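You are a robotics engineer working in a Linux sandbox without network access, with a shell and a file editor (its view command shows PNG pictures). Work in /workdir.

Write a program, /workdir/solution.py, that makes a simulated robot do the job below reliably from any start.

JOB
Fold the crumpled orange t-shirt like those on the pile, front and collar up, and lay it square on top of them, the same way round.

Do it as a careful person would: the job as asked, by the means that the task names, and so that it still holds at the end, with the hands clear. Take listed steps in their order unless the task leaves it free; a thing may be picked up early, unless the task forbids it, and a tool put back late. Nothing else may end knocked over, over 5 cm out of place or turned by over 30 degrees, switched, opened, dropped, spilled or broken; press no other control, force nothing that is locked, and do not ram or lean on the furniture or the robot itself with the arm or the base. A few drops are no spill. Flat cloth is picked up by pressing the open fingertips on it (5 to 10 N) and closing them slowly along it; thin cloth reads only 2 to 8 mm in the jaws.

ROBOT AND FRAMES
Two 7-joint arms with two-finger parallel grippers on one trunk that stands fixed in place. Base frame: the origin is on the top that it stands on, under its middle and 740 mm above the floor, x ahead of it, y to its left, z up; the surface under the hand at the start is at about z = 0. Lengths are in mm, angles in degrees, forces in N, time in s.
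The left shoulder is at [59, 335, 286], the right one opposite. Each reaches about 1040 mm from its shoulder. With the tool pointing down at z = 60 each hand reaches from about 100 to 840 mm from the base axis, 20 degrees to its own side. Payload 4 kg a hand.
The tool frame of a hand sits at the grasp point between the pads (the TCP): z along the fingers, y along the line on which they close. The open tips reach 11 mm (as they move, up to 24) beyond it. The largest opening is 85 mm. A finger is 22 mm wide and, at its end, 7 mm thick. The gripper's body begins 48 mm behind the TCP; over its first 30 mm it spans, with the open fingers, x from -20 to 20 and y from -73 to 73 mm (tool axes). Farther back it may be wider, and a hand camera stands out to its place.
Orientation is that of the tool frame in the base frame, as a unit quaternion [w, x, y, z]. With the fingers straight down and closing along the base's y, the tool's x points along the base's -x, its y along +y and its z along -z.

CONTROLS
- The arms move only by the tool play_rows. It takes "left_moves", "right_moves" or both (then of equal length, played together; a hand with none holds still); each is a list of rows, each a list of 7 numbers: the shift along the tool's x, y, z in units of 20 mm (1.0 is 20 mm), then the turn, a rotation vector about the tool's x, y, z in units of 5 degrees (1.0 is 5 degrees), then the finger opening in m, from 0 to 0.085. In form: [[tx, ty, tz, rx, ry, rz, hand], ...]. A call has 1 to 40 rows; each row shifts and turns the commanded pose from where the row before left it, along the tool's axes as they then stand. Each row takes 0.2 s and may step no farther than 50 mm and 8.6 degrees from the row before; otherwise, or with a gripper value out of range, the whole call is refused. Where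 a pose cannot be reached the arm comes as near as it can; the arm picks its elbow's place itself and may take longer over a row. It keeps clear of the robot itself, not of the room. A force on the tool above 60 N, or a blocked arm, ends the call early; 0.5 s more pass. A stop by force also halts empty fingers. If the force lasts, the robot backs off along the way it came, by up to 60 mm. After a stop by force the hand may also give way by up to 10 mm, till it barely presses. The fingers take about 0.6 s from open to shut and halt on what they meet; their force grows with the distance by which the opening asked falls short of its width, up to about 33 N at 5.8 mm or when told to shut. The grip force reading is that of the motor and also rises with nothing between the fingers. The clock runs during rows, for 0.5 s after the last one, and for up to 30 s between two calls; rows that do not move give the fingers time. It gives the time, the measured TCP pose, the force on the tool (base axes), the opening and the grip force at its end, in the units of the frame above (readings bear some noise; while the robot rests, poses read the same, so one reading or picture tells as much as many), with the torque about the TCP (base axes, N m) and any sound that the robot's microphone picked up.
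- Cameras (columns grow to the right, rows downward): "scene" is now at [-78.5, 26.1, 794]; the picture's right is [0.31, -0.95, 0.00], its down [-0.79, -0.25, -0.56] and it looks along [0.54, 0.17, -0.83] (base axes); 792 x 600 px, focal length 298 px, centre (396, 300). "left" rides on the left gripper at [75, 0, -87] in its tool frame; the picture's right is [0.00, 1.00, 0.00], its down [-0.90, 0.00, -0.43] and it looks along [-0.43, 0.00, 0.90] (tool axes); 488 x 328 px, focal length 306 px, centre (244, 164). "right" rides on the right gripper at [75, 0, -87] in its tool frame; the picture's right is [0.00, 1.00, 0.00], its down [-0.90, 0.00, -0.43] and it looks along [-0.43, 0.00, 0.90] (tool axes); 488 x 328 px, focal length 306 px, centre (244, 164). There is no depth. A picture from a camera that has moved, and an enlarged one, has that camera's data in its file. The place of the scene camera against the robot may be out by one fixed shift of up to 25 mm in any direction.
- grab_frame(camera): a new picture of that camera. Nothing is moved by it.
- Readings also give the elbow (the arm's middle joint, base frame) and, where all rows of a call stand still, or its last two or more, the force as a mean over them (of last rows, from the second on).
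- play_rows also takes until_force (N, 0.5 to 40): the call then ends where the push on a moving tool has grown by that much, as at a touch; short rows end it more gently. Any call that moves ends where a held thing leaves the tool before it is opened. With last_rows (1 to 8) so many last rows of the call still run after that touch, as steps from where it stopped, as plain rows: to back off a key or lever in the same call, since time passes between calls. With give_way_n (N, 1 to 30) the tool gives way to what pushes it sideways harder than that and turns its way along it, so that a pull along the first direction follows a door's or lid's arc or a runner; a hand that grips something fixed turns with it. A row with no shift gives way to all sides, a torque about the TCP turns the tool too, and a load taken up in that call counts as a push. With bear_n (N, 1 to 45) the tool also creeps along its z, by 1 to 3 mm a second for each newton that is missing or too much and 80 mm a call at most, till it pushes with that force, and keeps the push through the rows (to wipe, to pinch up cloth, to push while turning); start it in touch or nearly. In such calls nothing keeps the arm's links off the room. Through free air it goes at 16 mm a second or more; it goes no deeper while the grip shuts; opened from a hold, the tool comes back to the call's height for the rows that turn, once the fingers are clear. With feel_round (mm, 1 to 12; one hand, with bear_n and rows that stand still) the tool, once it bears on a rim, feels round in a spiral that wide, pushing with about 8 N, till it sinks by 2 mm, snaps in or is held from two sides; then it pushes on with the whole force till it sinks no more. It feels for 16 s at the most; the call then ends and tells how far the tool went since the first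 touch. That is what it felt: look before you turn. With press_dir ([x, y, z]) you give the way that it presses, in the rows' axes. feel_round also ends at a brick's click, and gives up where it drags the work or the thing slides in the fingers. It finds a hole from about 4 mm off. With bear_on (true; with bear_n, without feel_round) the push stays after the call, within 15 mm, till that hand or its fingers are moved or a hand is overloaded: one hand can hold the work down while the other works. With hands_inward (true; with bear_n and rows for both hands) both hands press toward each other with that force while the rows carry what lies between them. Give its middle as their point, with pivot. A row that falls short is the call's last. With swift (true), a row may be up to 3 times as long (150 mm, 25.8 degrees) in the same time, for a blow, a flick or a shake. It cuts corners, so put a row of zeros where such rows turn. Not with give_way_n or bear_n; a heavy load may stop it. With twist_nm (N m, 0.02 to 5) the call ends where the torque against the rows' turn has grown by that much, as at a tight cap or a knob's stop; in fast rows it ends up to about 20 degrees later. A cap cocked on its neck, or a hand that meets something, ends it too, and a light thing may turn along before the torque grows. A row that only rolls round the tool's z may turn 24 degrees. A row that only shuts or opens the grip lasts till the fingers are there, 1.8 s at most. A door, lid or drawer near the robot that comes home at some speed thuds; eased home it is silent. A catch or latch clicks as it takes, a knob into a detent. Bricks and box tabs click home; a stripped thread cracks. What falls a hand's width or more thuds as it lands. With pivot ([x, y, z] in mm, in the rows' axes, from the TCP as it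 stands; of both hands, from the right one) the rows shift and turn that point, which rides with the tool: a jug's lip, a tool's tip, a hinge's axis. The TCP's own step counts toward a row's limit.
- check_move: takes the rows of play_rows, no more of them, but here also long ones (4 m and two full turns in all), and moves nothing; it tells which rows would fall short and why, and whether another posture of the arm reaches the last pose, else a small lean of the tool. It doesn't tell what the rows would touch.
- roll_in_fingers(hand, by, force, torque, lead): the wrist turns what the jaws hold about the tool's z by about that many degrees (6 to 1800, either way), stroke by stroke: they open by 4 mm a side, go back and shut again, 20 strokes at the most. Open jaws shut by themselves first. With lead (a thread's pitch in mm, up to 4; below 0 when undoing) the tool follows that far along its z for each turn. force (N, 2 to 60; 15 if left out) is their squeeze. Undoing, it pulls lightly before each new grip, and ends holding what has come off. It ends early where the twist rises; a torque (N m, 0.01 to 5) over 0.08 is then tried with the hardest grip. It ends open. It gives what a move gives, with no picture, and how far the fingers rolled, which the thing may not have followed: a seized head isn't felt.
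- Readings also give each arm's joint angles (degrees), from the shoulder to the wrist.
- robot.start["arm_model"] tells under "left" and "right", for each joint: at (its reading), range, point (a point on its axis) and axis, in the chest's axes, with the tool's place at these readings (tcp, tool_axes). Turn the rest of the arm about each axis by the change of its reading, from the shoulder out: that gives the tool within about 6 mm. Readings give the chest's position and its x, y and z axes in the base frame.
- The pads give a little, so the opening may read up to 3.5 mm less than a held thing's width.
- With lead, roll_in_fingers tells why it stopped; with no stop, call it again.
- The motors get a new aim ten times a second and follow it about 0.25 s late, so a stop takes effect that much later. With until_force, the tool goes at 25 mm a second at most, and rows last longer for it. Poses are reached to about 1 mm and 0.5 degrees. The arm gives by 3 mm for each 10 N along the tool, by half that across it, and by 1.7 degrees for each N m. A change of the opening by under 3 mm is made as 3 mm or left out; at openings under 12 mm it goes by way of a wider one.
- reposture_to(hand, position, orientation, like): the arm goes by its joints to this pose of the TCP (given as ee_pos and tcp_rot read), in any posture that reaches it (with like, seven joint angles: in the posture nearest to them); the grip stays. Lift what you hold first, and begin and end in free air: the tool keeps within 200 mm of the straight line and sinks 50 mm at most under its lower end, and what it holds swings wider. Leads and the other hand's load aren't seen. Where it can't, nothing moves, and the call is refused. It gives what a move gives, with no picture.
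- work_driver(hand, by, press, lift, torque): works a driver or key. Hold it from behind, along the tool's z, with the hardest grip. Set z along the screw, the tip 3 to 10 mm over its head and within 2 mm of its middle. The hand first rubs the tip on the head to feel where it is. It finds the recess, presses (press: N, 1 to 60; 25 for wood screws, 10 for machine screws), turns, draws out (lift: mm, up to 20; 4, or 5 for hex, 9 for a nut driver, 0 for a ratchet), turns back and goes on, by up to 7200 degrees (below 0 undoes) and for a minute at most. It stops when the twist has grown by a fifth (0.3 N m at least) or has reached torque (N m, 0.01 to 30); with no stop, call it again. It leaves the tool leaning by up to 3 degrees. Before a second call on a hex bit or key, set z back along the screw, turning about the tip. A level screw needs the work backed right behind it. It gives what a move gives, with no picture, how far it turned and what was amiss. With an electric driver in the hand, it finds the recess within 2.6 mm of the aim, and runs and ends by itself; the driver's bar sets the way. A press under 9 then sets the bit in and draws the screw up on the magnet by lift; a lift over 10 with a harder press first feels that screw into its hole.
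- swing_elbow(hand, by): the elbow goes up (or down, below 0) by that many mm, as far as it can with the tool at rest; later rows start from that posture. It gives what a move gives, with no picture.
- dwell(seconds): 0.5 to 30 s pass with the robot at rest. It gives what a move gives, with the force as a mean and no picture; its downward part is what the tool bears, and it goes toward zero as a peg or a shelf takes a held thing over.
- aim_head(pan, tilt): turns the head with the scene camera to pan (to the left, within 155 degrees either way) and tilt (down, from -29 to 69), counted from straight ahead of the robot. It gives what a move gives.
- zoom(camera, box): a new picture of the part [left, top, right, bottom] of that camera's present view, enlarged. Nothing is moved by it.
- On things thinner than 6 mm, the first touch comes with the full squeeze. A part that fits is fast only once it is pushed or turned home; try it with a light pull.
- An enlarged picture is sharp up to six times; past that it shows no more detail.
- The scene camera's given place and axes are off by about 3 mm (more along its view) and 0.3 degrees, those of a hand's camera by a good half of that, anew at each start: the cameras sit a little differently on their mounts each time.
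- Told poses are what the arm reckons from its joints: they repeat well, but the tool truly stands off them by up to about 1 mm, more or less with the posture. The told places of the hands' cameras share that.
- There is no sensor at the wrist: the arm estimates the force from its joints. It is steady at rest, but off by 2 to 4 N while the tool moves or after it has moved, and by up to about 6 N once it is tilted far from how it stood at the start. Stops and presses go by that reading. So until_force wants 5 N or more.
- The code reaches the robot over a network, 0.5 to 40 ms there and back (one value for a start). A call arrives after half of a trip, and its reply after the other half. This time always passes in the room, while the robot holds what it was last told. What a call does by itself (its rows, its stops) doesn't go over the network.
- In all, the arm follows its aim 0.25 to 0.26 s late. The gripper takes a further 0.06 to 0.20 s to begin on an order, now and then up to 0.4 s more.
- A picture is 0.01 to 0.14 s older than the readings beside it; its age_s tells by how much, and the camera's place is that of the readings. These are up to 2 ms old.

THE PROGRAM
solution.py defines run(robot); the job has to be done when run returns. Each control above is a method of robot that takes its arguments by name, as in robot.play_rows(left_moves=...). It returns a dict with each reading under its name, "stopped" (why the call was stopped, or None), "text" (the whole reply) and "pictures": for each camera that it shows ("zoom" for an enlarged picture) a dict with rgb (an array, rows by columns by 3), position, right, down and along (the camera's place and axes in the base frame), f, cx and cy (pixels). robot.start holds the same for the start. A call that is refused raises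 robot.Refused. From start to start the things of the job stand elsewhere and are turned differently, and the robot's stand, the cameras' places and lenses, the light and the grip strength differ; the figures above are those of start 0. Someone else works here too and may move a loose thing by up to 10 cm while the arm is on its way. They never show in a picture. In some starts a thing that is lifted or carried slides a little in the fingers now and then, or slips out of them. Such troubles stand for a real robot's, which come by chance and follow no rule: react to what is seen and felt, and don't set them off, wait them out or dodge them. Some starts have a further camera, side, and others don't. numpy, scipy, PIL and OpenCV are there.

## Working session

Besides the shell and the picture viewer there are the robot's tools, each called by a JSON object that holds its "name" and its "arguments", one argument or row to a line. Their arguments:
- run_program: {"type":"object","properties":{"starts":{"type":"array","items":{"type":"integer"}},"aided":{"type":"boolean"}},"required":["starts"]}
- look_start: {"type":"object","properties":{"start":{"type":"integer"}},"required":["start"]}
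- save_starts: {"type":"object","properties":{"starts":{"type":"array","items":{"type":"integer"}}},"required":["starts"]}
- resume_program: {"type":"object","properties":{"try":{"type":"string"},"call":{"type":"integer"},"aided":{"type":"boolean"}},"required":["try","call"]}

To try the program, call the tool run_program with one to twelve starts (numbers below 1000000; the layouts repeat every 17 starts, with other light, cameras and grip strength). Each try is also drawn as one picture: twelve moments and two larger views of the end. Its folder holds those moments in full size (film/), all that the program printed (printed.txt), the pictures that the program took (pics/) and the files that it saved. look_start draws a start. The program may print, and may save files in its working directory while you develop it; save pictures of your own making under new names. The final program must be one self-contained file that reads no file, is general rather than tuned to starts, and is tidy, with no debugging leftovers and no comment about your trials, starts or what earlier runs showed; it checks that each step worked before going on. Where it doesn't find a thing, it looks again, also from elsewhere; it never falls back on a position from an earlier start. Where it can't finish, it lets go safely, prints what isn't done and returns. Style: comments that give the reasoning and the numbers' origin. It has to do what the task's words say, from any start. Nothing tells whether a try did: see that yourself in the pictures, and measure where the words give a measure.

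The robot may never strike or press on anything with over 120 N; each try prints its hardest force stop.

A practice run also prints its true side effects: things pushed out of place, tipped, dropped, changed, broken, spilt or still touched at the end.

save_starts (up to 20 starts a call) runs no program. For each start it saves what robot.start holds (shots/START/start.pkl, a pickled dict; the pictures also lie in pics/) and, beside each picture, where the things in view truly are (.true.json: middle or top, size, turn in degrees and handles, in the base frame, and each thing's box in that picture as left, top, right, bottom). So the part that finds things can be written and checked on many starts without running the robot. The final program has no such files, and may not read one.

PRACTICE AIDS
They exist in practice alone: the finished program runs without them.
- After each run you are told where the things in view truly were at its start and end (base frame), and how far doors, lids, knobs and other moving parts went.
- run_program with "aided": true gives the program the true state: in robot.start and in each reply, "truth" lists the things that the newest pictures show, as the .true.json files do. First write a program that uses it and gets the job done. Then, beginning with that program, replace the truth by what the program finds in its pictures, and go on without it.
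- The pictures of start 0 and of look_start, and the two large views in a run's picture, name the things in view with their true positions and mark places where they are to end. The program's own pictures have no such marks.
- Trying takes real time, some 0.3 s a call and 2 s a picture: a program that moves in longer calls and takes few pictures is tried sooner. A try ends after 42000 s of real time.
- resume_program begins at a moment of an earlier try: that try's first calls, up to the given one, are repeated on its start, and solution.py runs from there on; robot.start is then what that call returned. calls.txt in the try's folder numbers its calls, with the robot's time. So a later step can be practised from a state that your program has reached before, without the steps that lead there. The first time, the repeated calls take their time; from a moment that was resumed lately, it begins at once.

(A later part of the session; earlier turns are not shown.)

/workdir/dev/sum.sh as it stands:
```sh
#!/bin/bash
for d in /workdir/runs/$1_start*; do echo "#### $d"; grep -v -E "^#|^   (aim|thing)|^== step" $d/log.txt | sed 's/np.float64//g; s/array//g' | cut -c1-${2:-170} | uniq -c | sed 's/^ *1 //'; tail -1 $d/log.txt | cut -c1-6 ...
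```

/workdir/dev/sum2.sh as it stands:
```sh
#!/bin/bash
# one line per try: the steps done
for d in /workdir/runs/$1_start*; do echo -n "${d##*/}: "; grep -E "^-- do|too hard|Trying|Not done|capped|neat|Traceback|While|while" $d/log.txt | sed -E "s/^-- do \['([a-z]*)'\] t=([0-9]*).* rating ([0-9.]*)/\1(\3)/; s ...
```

```bash
cd /workdir/runs; ../dev/sum2.sh 026; for s in 18 27 31 4; do echo "=== $s"; grep -E "^layout" 026_start$s/log.txt | sed 's/np.float64//g; s/array//g' | cut -c1-330; awk '/^-- do \[.tow/{p=1} p{print; n++} n>36{exit}' 026_start$s/log.txt | grep -v "pic " | cut -c1-250; done
```

```text
026_start12: heap(0.4) tip(0.6) [a hand holds no cloth] tip(0.5) spread(0.5) spread(1.1) spread(0.4) hem(142.1) X hem(292.7) X hem(142.1) X hem(292.7) X spread(0.5) hem(109.9) X hem(2.3) side(0.1) side(2.4) tow(2.7) half(5.5) stack(4.9) neat False heap(0.4) tip(0.5) spread(0.5) spread(1.1) hem(258.0) X hem(141.1) X hem(258.0) X hem(141.1) X spread(0.4) capped 
026_start18: heap(0.4) tip(1.1) spread(0.4) spread(1.2) hem(2.3) spread(3.2) hem(102.7) X hem(2.3) spread(3.6) hem(109.8) X hem(2.3) side(0.1) side(2.8) tow(2.4) half(6.6) [a move ended early: a hand fell short] while letting go: a move ended early: a hand fell short heap(0.4) tip(0.4) spread(0.5) capped 
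026_start20: heap(0.4) tip(0.5) spread(0.4) hem(106.9) X hem(1.9) side(0.0) side(2.2) tow(2.2) half(4.2) stack(5.2) neat False heap(0.4) tip(0.5) spread(0.5) spread(0.6) hem(477.9) X hem(396.5) X hem(477.9) X hem(396.5) X spread(0.4) hem(121.1) X hem(1.9) hem(2.0) hem(2.1) capped 
026_start22: heap(0.4) tip(0.5) spread(0.5) hem(114.8) X hem(2.1) hem(2.2) side(0.0) side(2.3) tow(1.6) half(7.9) stack(5.4) neat True 
026_start24: heap(0.4) tip(0.4) spread(0.4) spread(1.2) hem(102.8) X hem(2.3) hem(2.3) side(0.1) side(2.2) tow(2.4) half(6.5) [a move ended early: a hand fell short] while letting go: a move ended early: a hand fell short heap(0.4) tip(0.5) spread(0.4) spread(1.1) hem(113.5) X hem(53.1) X hem(113.5) X hem(53.1) X spread(0.5) hem(6.3) capped 
026_start25: heap(0.4) tip(0.4) spread(0.4) spread(0.5) spread(1.1) hem(112.5) X hem(2.1) hem(2.2) hem(2.2) side(0.0) side(1.0) tow(2.4) half(9.3) stack(5.2) neat True 
026_start27: heap(0.4) tip(1.1) spread(0.4) spread(1.2) hem(115.5) X hem(2.3) hem(2.3) side(0.1) side(3.3) tow(3.8) half(7.6) [a move ended early: a hand fell short] while letting go: a move ended early: a hand fell short heap(0.4) tip(0.4) spread(0.4) spread(1.6) hem(104.4) X hem(2.3) hem(2.3) capped 
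026_start31: heap(0.5) tip(0.5) spread(0.5) spread(0.9) hem(114.3) X hem(1.7) hem(2.2) side(1.6) side(1.9) tow(3.6) half(11.3) heap(0.5) tip(0.5) spread(0.6) spread(1.0) spread(4.1) [a move ended early: a hand fell short] spread(4.0) [a move ended early: a hand fell short] spread(3.8) [a move ended early: a hand fell short] heap(0.5) tip(0.5) capped 
026_start32: heap(0.4) tip(0.4) spread(0.4) spread(1.1) hem(107.0) X hem(2.3) side(0.1) side(3.6) tow(3.4) half(7.8) stack(5.1) neat True 
026_start4: heap(0.4) tip(0.5) spread(0.4) spread(0.8) spread(2.5) hem(107.5) X hem(2.1) side(0.0) side(2.2) tow(1.4) half(4.9) stack(5.1) neat True 
026_start70: heap(0.8) tip(0.1) spread(2.6) spread(3.0) hem(1.4) hem(2.6) hem(1.6) side(3.1) side(0.1) half(0.6) heap(0.1) tip(0.1) spread(2.5) spread(17.1) [no free way for the hands] spread(24.1) X heap(0.1) tip(0.1) spread(2.5) spread(3.0) hem(1.4) capped 
026_start77: heap(0.8) tip(1.7) spread(5.6) spread(8.1) [a move ended early: a hand fell short] hem(3.1) hem(3.7) hem(3.5) side(3.7) side(0.1) half(1.2) stack(2.5) neat True 
=== 18
layout {'shift': ([0., 0.]), 'side': 1, 'flat': ([266.,  40., 334.]), 'drags': {'left': ([336., 565., 194.]), 'right': ([154.,  61., 300.])}, 'spread': ([175., 306., 250.]), 'spread_side': -1, 'planned_cramp': (0.9419258313080476)}
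-- do ['tow'] t=425.9 rating 2.4
#185 [3480s t=431.1 cpu0.6] approach17  [293,199,327] F[1,1,0] o62.8 g0 q[14,12,-17,94,1,96,50] | [278,-2,325] F[0,2,-2] o61.2 g0 q[56,9,20,98,-25,75,-12]
#186 [3483s t=434.9 cpu0.0] approach16  [192,73,118] F[-1,0,1] o40.8 g0 q[30,27,-42,122,21,48,118] | [324,10,119] F[3,0,-1] o40.8 g0 q[67,31,30,108,-32,49,-43]
#187 [3485s t=437.3 cpu0.0] straighten0  [192,73,118] F[0,2,1] o38.0 g0 q[60,21,-2,123,0,44,142] | [324,10,119] F[3,0,-1] o40.8 g0 q[67,31,30,108,-32,49,-43]
#188 [3486s t=439.4 cpu0.0] straighten0  [192,73,118] F[0,2,1] o38.0 g0 q[60,21,-2,123,0,45,142] | [324,10,120] F[2,2,-3] o40.8 g0 q[46,29,0,107,-12,44,-62]
   aim left [198.  94.   2. 516.  -5.   7.  39.] moved 1
   aim right [329.  28.   2. 696.  -5.   7.  39.] moved -5
#191 [3495s t=440.8 cpu0.0] pinch4  [192,73,26] F[1,2,3] o38.0 g0 q[60,35,-2,128,-1,26,143] | [324,8,25] F[2,1,3] o40.8 g0 q[45,40,-2,112,-15,27,-58]
#192 [3532s t=442.7 cpu0.0] pinch7  [201,90,28] F[-2,-1,4] o11.6 g0 q[58,34,-2,130,1,24,145] | [332,25,28] F[0,0,6] o12.3 g1 q[46,41,-1,109,-14,30,-59]
#193 [3642s t=448.2 cpu0.0] pinch1  [201,90,28] F[0,1,6] o4.0 g9 q[58,33,-2,131,1,23,145] | [332,27,29] F[2,2,7] o4.0 g12 q[47,41,-1,108,-14,30,-59]
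#194 [3688s t=450.3 cpu0.0] lead8  [125,-84,30] F[1,1,2] o3.6 g8 q[65,46,-10,99,-8,48,137] | [261,-142,30] F[1,3,5] o3.6 g11 q[30,36,-4,126,-13,32,-46]
#195 [3717s t=452.4 cpu0.0] release7  [111,-115,101] F[0,1,0] o15.6 g0 q[69,41,-9,91,-9,60,133] | [245,-174,99] F[0,4,-1] o15.6 g0 q[28,23,-2,128,-10,43,-46]
== step after call 195 things [(array([671., 492.]), 412), (array([-178.,  110.]), 369)] ['side', 'side', 'tow']
#196 [3720s t=456.7 cpu0.1] look_at16  [367,179,257] F[1,0,0] o85.2 g0 q[6,23,10,102,-33,86,134] | [250,31,340] F[2,3,-1] o84.8 g0 q[69,9,-6,93,18,74,-107]
#199 [3723s t=459.1 cpu0.1] look_at4  [343,141,419] F[0,2,0] o85.2 g0 q[12,10,6,85,-31,102,117] | [223,-33,501] F[3,1,-2] o84.8 g0 q[79,1,2,72,19,103,-102]
   squared [array([264.,  40., 335.]), array([187., 427.]), np.float64(9.0)]
-- do ['half'] t=459.1 rating 6.6
#201 [3726s t=462.5 cpu0.4] approach12  [330,181,317] F[1,0,-1] o78.0 g0 q[19,14,20,99,-28,94,38] | [280,43,372] F[4,1,-3] o78.0 g0 q[60,7,8,89,-12,72,-77]
#202 [3729s t=466.1 cpu0.0] approach12  [308,220,212] F[1,-1,-1] o69.2 g0 q[26,16,38,120,-32,74,-36] | [338,115,236] F[4,1,-1] o69.2 g0 q[48,18,7,116,-65,31,-16]
#203 [3731s t=468.6 cpu0.0] straighten0  [309,220,212] F[1,1,0] o69.2 g0 q[-4,15,1,118,-26,69,-46] | [338,115,236] F[4,1,-1] o69.2 g0 q[48,18,7,116,-65,31,-16]
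#204 [3733s t=471.6 cpu0.0] approach12  [283,244,116] F[1,1,0] o60.1 g0 q[37,16,25,134,-16,41,-153] | [402,197,116] F[2,1,-2] o60.1 g0 q[58,61,22,46,-30,87,-66]
#205 [3734s t=473.4 cpu0.0] straighten0  [284,244,117] F[1,1,0] o60.1 g0 q[36,16,25,133,-16,41,-153] | [401,197,117] F[1,2,-1] o60.1 g0 q[51,60,0,45,-12,83,-74]
   aim left [267. 215.   2. 515.  -8.  -2.  60.] moved 2
   aim right [386. 173.   2. 335. -15.   1.  60.] moved -3
#208 [3746s t=474.7 cpu0.0] pinch4  [283,242,23] F[0,0,4] o60.5 g1 q[26,33,14,138,-32,21,-138] | [403,200,24] F[2,0,3] o60.5 g0 q[51,66,0,48,-13,74,-72]
#209 [3777s t=476.6 cpu0.0] pinch7  [271,216,28] F[1,2,6] o12.3 g0 q[32,32,13,138,-34,21,-142] | [392,175,28] F[4,2,6] o11.2 g2 q[50,62,0,58,-13,69,-70]
#210 [3812s t=478.1 cpu0.0] pinch1  [271,215,28] F[1,0,7] o4.4 g35 q[32,32,14,138,-34,21,-142] | [392,174,28] F[2,2,7] o4.4 g35 q[50,62,0,58,-13,69,-70]
#211 [3888s t=481.8 cpu0.0] lead17  [151,-40,114] F[1,0,-2] o4.4 g35 q[109,46,69,110,-53,75,-175] | [261,-115,95] F[-1,2,0] o4.0 g35 q[32,32,-2,115,-15,54,-48]
Trying again: a move ended early: a hand fell short
#212 [3900s t=482.5 cpu0.0] let_go1  [151,-39,114] F[1,0,-2] o4.4 g35 q[109,46,69,110,-53,75,-175] | [261,-115,95] F[0,3,0] o4.0 g34 q[32,32,-2,115,-15,54,-48]
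=== 27
layout {'shift': ([0., 0.]), 'side': 1, 'flat': ([266.,  40., 334.]), 'drags': {'left': ([336., 565., 194.]), 'right': ([189.,  19., 306.])}, 'spread': ([175., 306., 250.]), 'spread_side': -1, 'planned_cramp': (1.8907835023217316)}
-- do ['tow'] t=341.8 rating 3.8
#145 [2455s t=346.2 cpu0.4] approach15  [188,85,119] F[0,0,0] o38.4 g0 q[49,19,-18,127,9,41,-46] | [321,18,118] F[0,1,-1] o39.5 g0 q[62,33,29,106,-38,53,-39]
#146 [2457s t=348.4 cpu0.0] straighten0  [188,85,119] F[0,0,0] o38.4 g0 q[49,19,-18,127,9,41,-46] | [322,19,118] F[-1,1,-1] o39.5 g0 q[43,31,0,105,-20,46,-56]
   aim left [192.  98.   2. 693.  -2.   5.  39.] moved -6
   aim right [327.  41.   2. 693. -11.  10.  39.] moved 4
#149 [2465s t=349.9 cpu0.0] pinch4  [185,78,26] F[-1,0,3] o38.4 g1 q[57,34,-10,131,18,22,-56] | [322,21,26] F[0,0,2] o39.5 g0 q[40,42,-4,109,-23,33,-50]
#150 [2494s t=351.8 cpu0.0] pinch7  [193,94,28] F[-2,-3,6] o10.1 g0 q[54,33,-10,134,18,20,-53] | [331,37,28] F[-2,-2,8] o11.5 g1 q[42,43,-3,105,-23,35,-51]
#151 [2594s t=357.3 cpu0.0] pinch1  [194,95,28] F[0,-1,7] o3.9 g16 q[54,33,-10,134,18,20,-53] | [332,39,29] F[-1,2,7] o3.6 g43 q[42,43,-3,105,-23,35,-52]
#152 [2632s t=359.7 cpu0.0] lead9  [102,-80,32] F[0,0,-1] o3.1 g14 q[79,40,-9,109,12,35,-68] | [241,-149,30] F[1,2,5] o3.1 g43 q[20,39,-6,127,-23,35,-31]
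#153 [2653s t=362.4 cpu0.0] release7  [86,-111,102] F[-1,0,-2] o16.5 g0 q[80,35,-10,100,9,49,-68] | [227,-181,98] F[0,0,-1] o16.5 g0 q[17,26,-4,130,-19,46,-32]
== step after call 153 things [(array([678., 489.]), 403), (array([-208.,  131.]), 341)] ['side', 'side', 'tow']
#154 [2655s t=365.9 cpu0.1] look_at14  [417,129,421] F[-2,-1,0] o85.1 g0 q[32,15,10,69,-7,99,-39] | [244,36,421] F[0,-1,-1] o85.1 g0 q[56,12,-26,76,22,93,-107]
   squared [array([256.,  24., 328.]), array([190., 417.]), np.float64(12.0)]
-- do ['half'] t=365.9 rating 7.6
#157 [2659s t=370.0 cpu0.3] approach9  [357,178,266] F[0,-1,0] o72.5 g0 q[25,14,20,104,-24,78,-79] | [325,92,265] F[-1,0,0] o72.5 g0 q[16,15,-34,113,-28,27,-54]
#158 [2661s t=372.2 cpu0.0] straighten0  [357,178,266] F[0,-1,0] o72.5 g0 q[25,14,20,104,-24,78,-79] | [325,92,265] F[0,0,1] o72.5 g0 q[43,12,-1,114,-45,33,-40]
#159 [2662s t=374.7 cpu0.0] approach9  [294,216,116] F[0,0,-1] o60.5 g0 q[48,19,33,130,-20,43,-148] | [417,159,116] F[0,0,-2] o60.5 g0 q[56,55,14,56,-18,78,-74]
#160 [2663s t=376.8 cpu0.0] straighten0  [294,215,116] F[-2,1,-3] o60.5 g0 q[24,18,3,129,-7,41,-164] | [417,159,116] F[0,0,-2] o60.5 g0 q[56,55,14,56,-18,77,-74]
   aim left [277. 192.   2. 508.  -9.  -1.  60.] moved -2
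   aim right [402. 140.   2. 328.  -9.  -1.  60.] moved -8
#163 [2671s t=378.2 cpu0.0] pinch4  [296,218,23] F[-2,-2,6] o60.8 g2 q[22,34,2,134,-14,20,-155] | [422,166,22] F[0,0,3] o60.5 g0 q[56,62,13,59,-19,67,-73]
#164 [2699s t=380.2 cpu0.0] pinch7  [281,192,28] F[2,3,6] o11.5 g3 q[28,33,2,134,-15,22,-159] | [408,143,27] F[2,3,5] o12.3 g1 q[56,58,13,67,-19,64,-71]
#165 [2799s t=385.7 cpu0.0] pinch1  [281,192,28] F[2,1,6] o5.9 g20 q[28,32,2,134,-16,21,-159] | [407,142,28] F[0,0,7] o3.6 g43 q[56,58,13,66,-19,64,-71]
#166 [2845s t=388.7 cpu0.0] lead16  [189,52,185] F[0,-2,-2] o4.8 g43 q[123,43,92,116,-38,77,-175] | [295,-44,167] F[-1,2,-1] o3.1 g43 q[50,20,13,112,-20,53,-57]
Trying again: a move ended early: a hand fell short
#167 [2854s t=389.4 cpu0.0] let_go2  [190,52,184] F[1,-3,-3] o4.8 g43 q[123,43,92,116,-38,76,-175] | [296,-43,142] F[-1,2,2] o3.1 g43 q[49,23,12,114,-22,49,-55]
while letting go: a move ended early: a hand fell short
#168 [2867s t=390.6 cpu0.0] let_go1  [190,52,184] F[-2,-1,-1] o38.9 g0 q[123,43,92,116,-38,76,-175] | [297,-44,141] F[0,0,0] o39.2 g0 q[49,23,12,114,-22,48,-54]
#169 [2873s t=391.4 cpu0.0] let_go1  [190,52,184] F[-2,-1,-1] o38.9 g0 q[123,43,92,116,-38,76,-175] | [296,-45,165] F[-1,0,-1] o39.2 g0 q[50,20,13,113,-21,52,-57]
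== step after call 169 things [(array([678., 489.]), 403), (array([-220.,  133.]), 341)] ['side', 'tow', 'drop']
#170 [2884s t=407.6 cpu0.1] straighten0  [190,52,184] F[0,1,-1] o38.9 g0 q[67,15,1,115,1,58,133] | [296,-45,164] F[-1,0,-1] o39.2 g0 q[50,20,12,113,-21,52,-56]
=== 31
layout {'shift': ([0., 0.]), 'side': 1, 'flat': ([224.,  -9., 324.]), 'drags': {'left': ([280., 530., 200.]), 'right': ([154., -16., 306.])}, 'spread': ([175., 299., 240.]), 'spread_side': -1, 'planned_cramp': (3.7943928997960295)}
-- do ['tow'] t=332.1 rating 3.6
#142 [2390s t=336.7 cpu0.3] approach16  [155,44,120] F[1,0,0] o38.3 g0 q[52,23,-26,123,15,44,-53] | [275,-38,118] F[1,0,2] o40.9 g0 q[59,24,24,122,-38,42,-43]
#143 [2392s t=338.6 cpu0.0] straighten0  [155,44,120] F[2,0,0] o38.3 g0 q[71,20,-1,123,2,42,-38] | [275,-38,118] F[1,0,2] o40.9 g0 q[59,24,24,122,-38,42,-43]
#144 [2393s t=340.5 cpu0.0] straighten0  [156,44,120] F[2,0,0] o38.3 g0 q[71,20,-1,123,2,42,-38] | [275,-38,117] F[0,-1,0] o40.9 g0 q[41,23,0,121,-25,37,-56]
   aim left [165.  63.   2. 684.  -1.   6.  39.] moved -1
   aim right [282. -21.   2. 684.  -9.  11.  39.] moved 0
#147 [2403s t=341.9 cpu0.0] pinch4  [153,44,26] F[1,0,3] o38.9 g1 q[72,34,0,128,3,23,-39] | [274,-41,26] F[1,0,2] o40.9 g0 q[36,37,-7,125,-32,20,-46]
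#148 [2433s t=343.8 cpu0.0] pinch7  [165,60,28] F[1,-1,5] o11.3 g0 q[70,33,0,130,4,22,-37] | [285,-25,28] F[-1,-2,6] o11.6 g0 q[38,37,-5,122,-31,23,-48]
#149 [2519s t=349.3 cpu0.0] pinch1  [166,60,29] F[4,0,5] o4.3 g10 q[70,33,0,130,4,22,-38] | [286,-24,28] F[1,-1,5] o4.1 g9 q[38,37,-5,122,-31,23,-48]
#150 [2546s t=350.9 cpu0.0] lead5  [109,-17,32] F[3,2,2] o3.2 g29 q[69,36,-9,120,-4,28,-37] | [234,-105,30] F[2,2,4] o4.1 g8 q[28,39,-4,125,-29,36,-42]
#151 [2570s t=352.8 cpu0.0] release7  [89,-46,102] F[2,0,1] o16.5 g0 q[72,29,-9,113,-5,41,-41] | [212,-135,98] F[1,0,-2] o15.9 g0 q[28,26,-2,129,-25,45,-45]
== step after call 151 things [(array([630., 455.]), 397), (array([-254.,  122.]), 212)] ['side', 'side', 'tow']
#152 [2573s t=356.6 cpu0.1] look_at12  [440,175,343] F[1,0,0] o85.3 g0 q[27,19,15,78,-12,92,-34] | [282,94,423] F[0,0,0] o85.3 g0 q[68,24,-8,58,19,100,-100]
#155 [2576s t=360.1 cpu0.1] look_at13  [198,-56,500] F[1,0,0] o85.3 g0 q[67,12,-17,60,16,104,-9] | [372,-64,421] F[0,0,1] o85.3 g0 q[42,14,8,69,-7,98,-85]
   squared [array([266.,  71., 323.]), array([191., 421.]), np.float64(9.0)]
-- do ['half'] t=360.1 rating 11.3
#157 [2579s t=364.4 cpu0.4] approach13  [329,264,114] F[1,0,1] o60.0 g0 q[14,19,5,128,-7,40,33] | [440,190,115] F[1,2,1] o60.3 g0 q[46,63,7,42,-27,86,-75]
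   aim left [307. 240.   2. 323.  -6.  -2.  60.] moved 2
   aim right [419. 176.   2. 323. -21.   9.  60.] moved -7
#160 [2586s t=365.8 cpu0.0] pinch4  [327,265,22] F[1,-1,4] o60.3 g1 q[12,34,2,133,-12,19,39] | [443,196,24] F[1,0,4] o60.3 g0 q[46,70,6,43,-27,78,-72]
#161 [2614s t=367.7 cpu0.0] pinch7  [310,241,28] F[3,1,6] o11.9 g1 q[17,32,2,135,-14,19,35] | [428,175,28] F[2,1,7] o11.6 g2 q[46,65,6,53,-27,73,-69]
#162 [2713s t=373.3 cpu0.0] pinch1  [310,240,28] F[3,0,7] o6.4 g13 q[17,32,2,135,-14,19,35] | [428,174,28] F[1,2,7] o4.9 g29 q[46,65,6,53,-27,73,-69]
#163 [2786s t=377.1 cpu0.0] lead16  [88,-58,48] F[2,0,2] o4.9 g28 q[65,36,-10,120,-26,26,-13] | [198,-144,43] F[0,2,0] o4.3 g29 q[26,40,0,128,-31,43,-34]
#164 [2820s t=379.8 cpu0.0] release7  [56,-99,116] F[1,0,0] o15.7 g0 q[74,29,-5,111,-23,39,-25] | [167,-184,112] F[1,0,0] o15.7 g0 q[24,25,3,134,-25,52,-36]
== step after call 164 things [(array([637., 459.]), 419), (array([-254.,  122.]), 212)] ['side', 'tow', 'half']
#165 [2838s t=383.9 cpu0.1] look_at17  [347,37,501] F[2,1,0] o82.9 g0 q[36,9,5,63,-19,101,10] | [197,58,340] F[-1,-1,0] o82.9 g0 q[67,26,-25,74,24,100,-110]
#166 [2840s t=386.4 cpu0.0] straighten0  [347,37,501] F[2,1,0] o82.9 g0 q[36,9,5,63,-19,101,10] | [198,59,340] F[1,0,0] o82.9 g0 q[82,24,0,74,16,97,-102]
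#169 [2842s t=388.2 cpu0.1] look_at3  [332,-65,420] F[2,0,-1] o85.3 g0 q[45,22,4,62,-22,97,13] | [174,-8,341] F[0,-1,-1] o82.9 g0 q[80,14,-1,86,12,94,-102]
=== 4
layout {'shift': ([0., 0.]), 'side': 1, 'flat': ([259.,  26., 330.]), 'drags': {'left': ([336., 565., 194.]), 'right': ([154.,  61., 300.])}, 'spread': ([175., 306., 250.]), 'spread_side': -1, 'planned_cramp': (1.7503738044122414)}
-- do ['tow'] t=328.3 rating 1.4
#141 [2477s t=333.1 cpu0.4] approach17  [293,193,328] F[3,-1,0] o61.2 g0 q[7,12,-27,94,2,96,50] | [284,-17,329] F[1,0,0] o60.8 g0 q[42,9,4,96,-21,76,-19]
#142 [2481s t=337.3 cpu0.0] approach16  [194,64,121] F[2,-1,-1] o40.3 g0 q[24,32,-53,120,30,52,114] | [322,-12,120] F[0,0,1] o39.2 g0 q[54,27,13,112,-20,42,-57]
#143 [2483s t=340.2 cpu0.0] straighten0  [194,63,121] F[2,0,-2] o40.3 g0 q[60,21,-4,122,2,45,146] | [322,-12,120] F[0,0,1] o39.2 g0 q[54,27,13,112,-20,42,-57]
   aim left [203.  85.   2. 510.  -4.   7.  39.] moved 1
   aim right [330.   7.   2. 690.  -4.   7.  39.] moved -2
#146 [2491s t=341.6 cpu0.0] pinch4  [195,64,26] F[2,0,2] o40.9 g1 q[60,35,-3,126,2,27,146] | [322,-13,26] F[0,0,4] o39.2 g0 q[49,38,6,116,-28,27,-49]
#147 [2519s t=343.5 cpu0.0] pinch7  [205,80,28] F[0,-3,7] o10.1 g1 q[58,34,-2,129,4,25,147] | [332,4,28] F[-1,-1,8] o11.2 g1 q[50,39,8,112,-27,29,-51]
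#148 [2546s t=345.0 cpu0.0] pinch1  [206,80,28] F[2,-2,4] o3.2 g19 q[58,34,-3,128,4,25,147] | [333,5,28] F[0,1,7] o3.6 g20 q[50,39,8,112,-28,29,-51]
#149 [2575s t=346.8 cpu0.0] lead6  [143,-33,30] F[2,0,0] o3.2 g20 q[64,47,-9,100,-4,55,143] | [276,-104,31] F[2,3,6] o3.6 g20 q[38,42,7,114,-23,47,-43]
#150 [2597s t=348.7 cpu0.0] release7  [125,-63,99] F[2,-1,-2] o16.0 g0 q[67,42,-9,93,-6,66,139] | [258,-135,99] F[0,1,0] o16.4 g0 q[38,30,9,118,-19,55,-45]
== step after call 150 things [(array([665., 493.]), 408), (array([-210.,  124.]), 336)] ['side', 'side', 'tow']
#151 [2601s t=351.3 cpu0.1] look_at10  [294,55,227] F[2,0,-1] o50.0 g0 q[28,12,1,115,-31,58,151] | [288,-46,262] F[0,-1,1] o50.4 g0 q[12,7,0,130,-60,58,-2]
#152 [2603s t=353.9 cpu0.0] look_at9  [384,222,339] F[3,0,0] o85.1 g0 q[8,16,21,94,-32,96,126] | [296,87,421] F[-1,0,1] o84.8 g0 q[75,22,8,61,13,96,-96]
   squared [array([287.,  72., 330.]), array([191., 423.]), np.float64(9.0)]
-- do ['half'] t=353.9 rating 4.9
#155 [2607s t=358.3 cpu0.3] approach15  [317,273,116] F[2,-1,-1] o59.9 g0 q[38,19,37,131,-21,41,44] | [439,201,115] F[-1,1,0] o59.9 g0 q[52,65,13,35,-24,90,-73]
#156 [2609s t=360.7 cpu0.0] straighten0  [317,273,116] F[1,-1,-1] o59.9 g0 q[8,17,0,130,-5,39,26] | [439,201,115] F[-1,1,0] o59.9 g0 q[52,65,13,35,-24,90,-73]
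   aim left [300. 246.   2. 330.  -6.  -2.  60.] moved 0
   aim right [421. 180.   2. 330. -15.   3.  60.] moved -4
#159 [2618s t=362.1 cpu0.0] pinch4  [317,273,22] F[1,-2,5] o60.5 g1 q[7,33,-2,135,-6,17,27] | [441,206,24] F[-1,1,3] o60.5 g0 q[52,71,12,38,-24,81,-71]
#160 [2647s t=364.0 cpu0.0] pinch7  [304,248,28] F[3,1,5] o10.8 g0 q[11,32,-3,137,-8,16,24] | [428,181,28] F[1,2,7] o12.1 g2 q[52,65,12,51,-24,74,-68]
#161 [2775s t=369.5 cpu0.0] pinch1  [304,247,28] F[2,-2,5] o4.9 g20 q[11,32,-3,137,-8,17,24] | [427,179,28] F[0,1,8] o6.5 g8 q[52,65,12,51,-24,74,-67]
#162 [2843s t=373.4 cpu0.0] lead15  [111,-76,46] F[3,-2,0] o4.3 g20 q[85,34,3,118,-4,23,-49] | [241,-153,46] F[-1,1,2] o4.9 g20 q[29,31,3,134,-32,30,-26]
#163 [2865s t=375.3 cpu0.0] release7  [84,-122,116] F[1,-1,-2] o16.4 g0 q[92,30,7,107,-4,39,-53] | [215,-199,116] F[1,1,0] o15.7 g0 q[28,15,8,138,-22,42,-30]
== step after call 163 things [(array([663., 498.]), 417), (array([-210.,  124.]), 336)] ['side', 'tow', 'half']
#164 [2872s t=378.1 cpu0.1] look_at7  [197,-56,339] F[2,0,0] o85.1 g0 q[92,10,9,92,17,75,-62] | [383,-73,340] F[-1,1,0] o85.1 g0 q[38,24,6,72,-7,98,-84]
   print area 2736 at [-8. 36.] views 2
```

```bash
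cd /workdir/dev; cat t16.py; grep -n "twist" src_025/f_plan.py src_024/f_plan.py; time python3 t16.py
```

```text
"""layouts drawn, with ratings of the strokes from the flat place"""
from off import *
import time
S, g = build('[a-i]'); np.set_printoptions(precision=0, suppress=True, linewidth=250); ims = []
for k, fr in ((0, (655, 484, 46)), (14, (619, 448, 46)), (2, (129, -555, -89)), (9, (79, -505, -89))):
    R = S.Room(sweep_views(S, f'keep/{k}')); P = S.Pile(np.array(fr, float), np.array([188., 228]), 42); c = time.process_time(); L = S.Layout(R, P)
    print(k, 'flat', L.flat, 'spread', L.spread, L.drags, 'side', L.side, 'shift', L.shift, 'cpu', round(time.process_time() - c))
    im = np.full((1200, 900, 3), 255, 'u1'); im[R.top] = 220; im[R.things] = (60, 160, 60); im[R.blind] = 120
    px = lambda p: np.rint((p - S.PLAN_ORIGIN) / S.CELL).astype(np.int32)
    for x, y, r, _ in S.POSTS: cv2.circle(im, tuple(px(np.array([x, y])).tolist()), r // 2, (0, 0, 0), -1)
    for f, shape, st, col in ((L.flat, S.FLAT, S.lay_by_hem(-L.side), (0, 120, 255)), (L.spread, S.SPREAD, S.spread(L.spread_side, 470), (255, 0, 255)), *[(L.drags[h], S.DRAGGED, S.drag(h), (200, 120, 0)) for h in S.HANDS]):
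        cv2.polylines(im, [cv2.convexHull(px(S.to_world(f, shape)))], True, col, 2)
        for h, p in S.put(f, st).items():
            cv2.circle(im, tuple(px(p[0, :2]).tolist()), 9, col, -1); cv2.circle(im, tuple(px(p[0, :2]).tolist()), 4, (255, 0, 0) if h == 'left' else (0, 0, 255), -1); print('   ', h, 'hang to edge', S.look_up(R.to_edge, p[0, :2]).round(), end='')
    print()
    ims.append(show(im)[:700, 100:1100])
    hem = lambda f, s: S.joined(S.put(f, S.take_hem(s)), S.put(L.flat, S.lay_by_hem(-L.side)))
    print('   hem keep/flip', [round(float(S.rate(R, hem(L.flat, s))[0]), 1) for s in (-L.side, L.side)], 'from spread', [round(float(S.rate(R, hem(S.moved(L.spread, 0, 330, 180), s))[0]), 1) for s in (1, -1)])
    print('   shoulders', [round(float(S.rate(R, S.joined(S.put(L.flat, {h: [S.grip((s * 185, 350), -90 - s * 55)] for h, s in S.pair(sd)}), S.put(L.spread, S.spread(L.spread_side, 470))))[0]), 1) for sd in (1, -1)])
    print('   finishing', [L.finishing(L.flat, d).round(1).item() for d in S.TOWS], 'pile', L.pile_place(P, L.side)[0].round(1), 'sides', L.side_fold(L.flat, 1).round(1), L.side_fold(L.flat, -1).round(1))
mont(ims, 'm.png', 2, 900, 630)
src_025/f_plan.py:171:        # Rather than roll the wrist near its stop, a hand twists the tuft that it holds.
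src_025/f_plan.py:174:        twist = np.clip(np.clip(roll, -135, 135) - roll, -50, 50) * (np.arange(roll.shape[-1]) >= grips)
src_025/f_plan.py:175:        both[..., 3] += twist
src_025/f_plan.py:186:        extra = excess(abs(roll + twist), 160, 185) + (twist / 45) ** 2 + near * (both[..., 2] < 40)
src_024/f_plan.py:171:        # Rather than roll the wrist near its stop, a hand twists the tuft that it holds.
src_024/f_plan.py:174:        twist = np.clip(np.clip(roll, -135, 135) - roll, -50, 50) * (np.arange(roll.shape[-1]) >= grips)
src_024/f_plan.py:175:        both[..., 3] += twist
src_024/f_plan.py:186:        extra = excess(abs(roll + twist), 160, 185) + (twist / 45) ** 2 + near * (both[..., 2] < 40)
0 flat [266.  40. 330.] spread [175. 306. 250.] {'left': array([336., 565., 194.]), 'right': array([154.,  61., 300.])} side 1 shift [0. 0.] cpu 11
    left hang to edge 300.0    right hang to edge 154.0    left hang to edge 170.0    right hang to edge -28.0    left hang to edge 126.0    right hang to edge 160.0
   hem keep/flip [2.1, 2.1] from spread [1.9, 99.6]
   shoulders [91.9, 7.7]
   finishing [459.0, 308.0, 255.7, 206.5, 165.8, 122.1, 81.2, 43.5, 17.9, 17.6, 20.1, 23.7, 24.6, 28.5] pile 2.7 sides 0.0 1.1
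14 flat [224.  -9. 324.] spread [175. 299. 240.] {'left': array([266., 530., 204.]), 'right': array([161., -16., 306.])} side 1 shift [0. 0.] cpu 8
    left hang to edge 346.0    right hang to edge 101.0    left hang to edge 104.0    right hang to edge -18.0    left hang to edge 118.0    right hang to edge 147.0
   hem keep/flip [2.2, 2.1] from spread [1.8, 108.4]
   shoulders [80.5, 1.5]
   finishing [209.9, 95.0, 56.4, 21.7, 17.1, 18.5, 21.0, 24.5, 28.9, 36.7, 42.1, 36.8, 29.8, 30.7] pile 1.5 sides 0.0 1.3
2 flat [399. 110. 170.] spread [ 189. -149.  280.] {'left': array([406.,  89., 184.]), 'right': array([ 476., -394.,   10.])} side -1 shift [  0. 120.] cpu 18
    left hang to edge 272.0    right hang to edge 186.0    left hang to edge 112.0    right hang to edge 30.0    left hang to edge 218.0    right hang to edge 254.0
   hem keep/flip [1.6, 2.5] from spread [1.4, 101.3]
   shoulders [3.5, 108.6]
   finishing [2.7, 62.0, 130.0, 248.1, 392.2, 524.2, 635.5, 693.4, 732.6, 741.5, 749.0, 783.1, 832.7, 898.8] pile 9.2 sides 4.2 0.1
9 flat [364. 145. 170.] spread [ 161. -121.  280.] {'left': array([406.,  96., 184.]), 'right': array([ 441., -429.,   10.])} side -1 shift [  0. 200.] cpu 14
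    left hang to edge 284.0    right hang to edge 170.0    left hang to edge 88.0    right hang to edge 6.0    left hang to edge 166.0    right hang to edge 238.0
   hem keep/flip [3.5, 3.6] from spread [3.1, 104.7]
   shoulders [11.0, 21.1]
   finishing [3.6, 48.1, 88.6, 166.1, 298.9, 417.8, 539.8, 642.0, 687.6, 731.2, 747.8, 771.1, 805.1, 850.9] pile 10.1 sides 4.1 0.4
real	1m3.740s
user	1m0.038s
sys	0m6.372s
```

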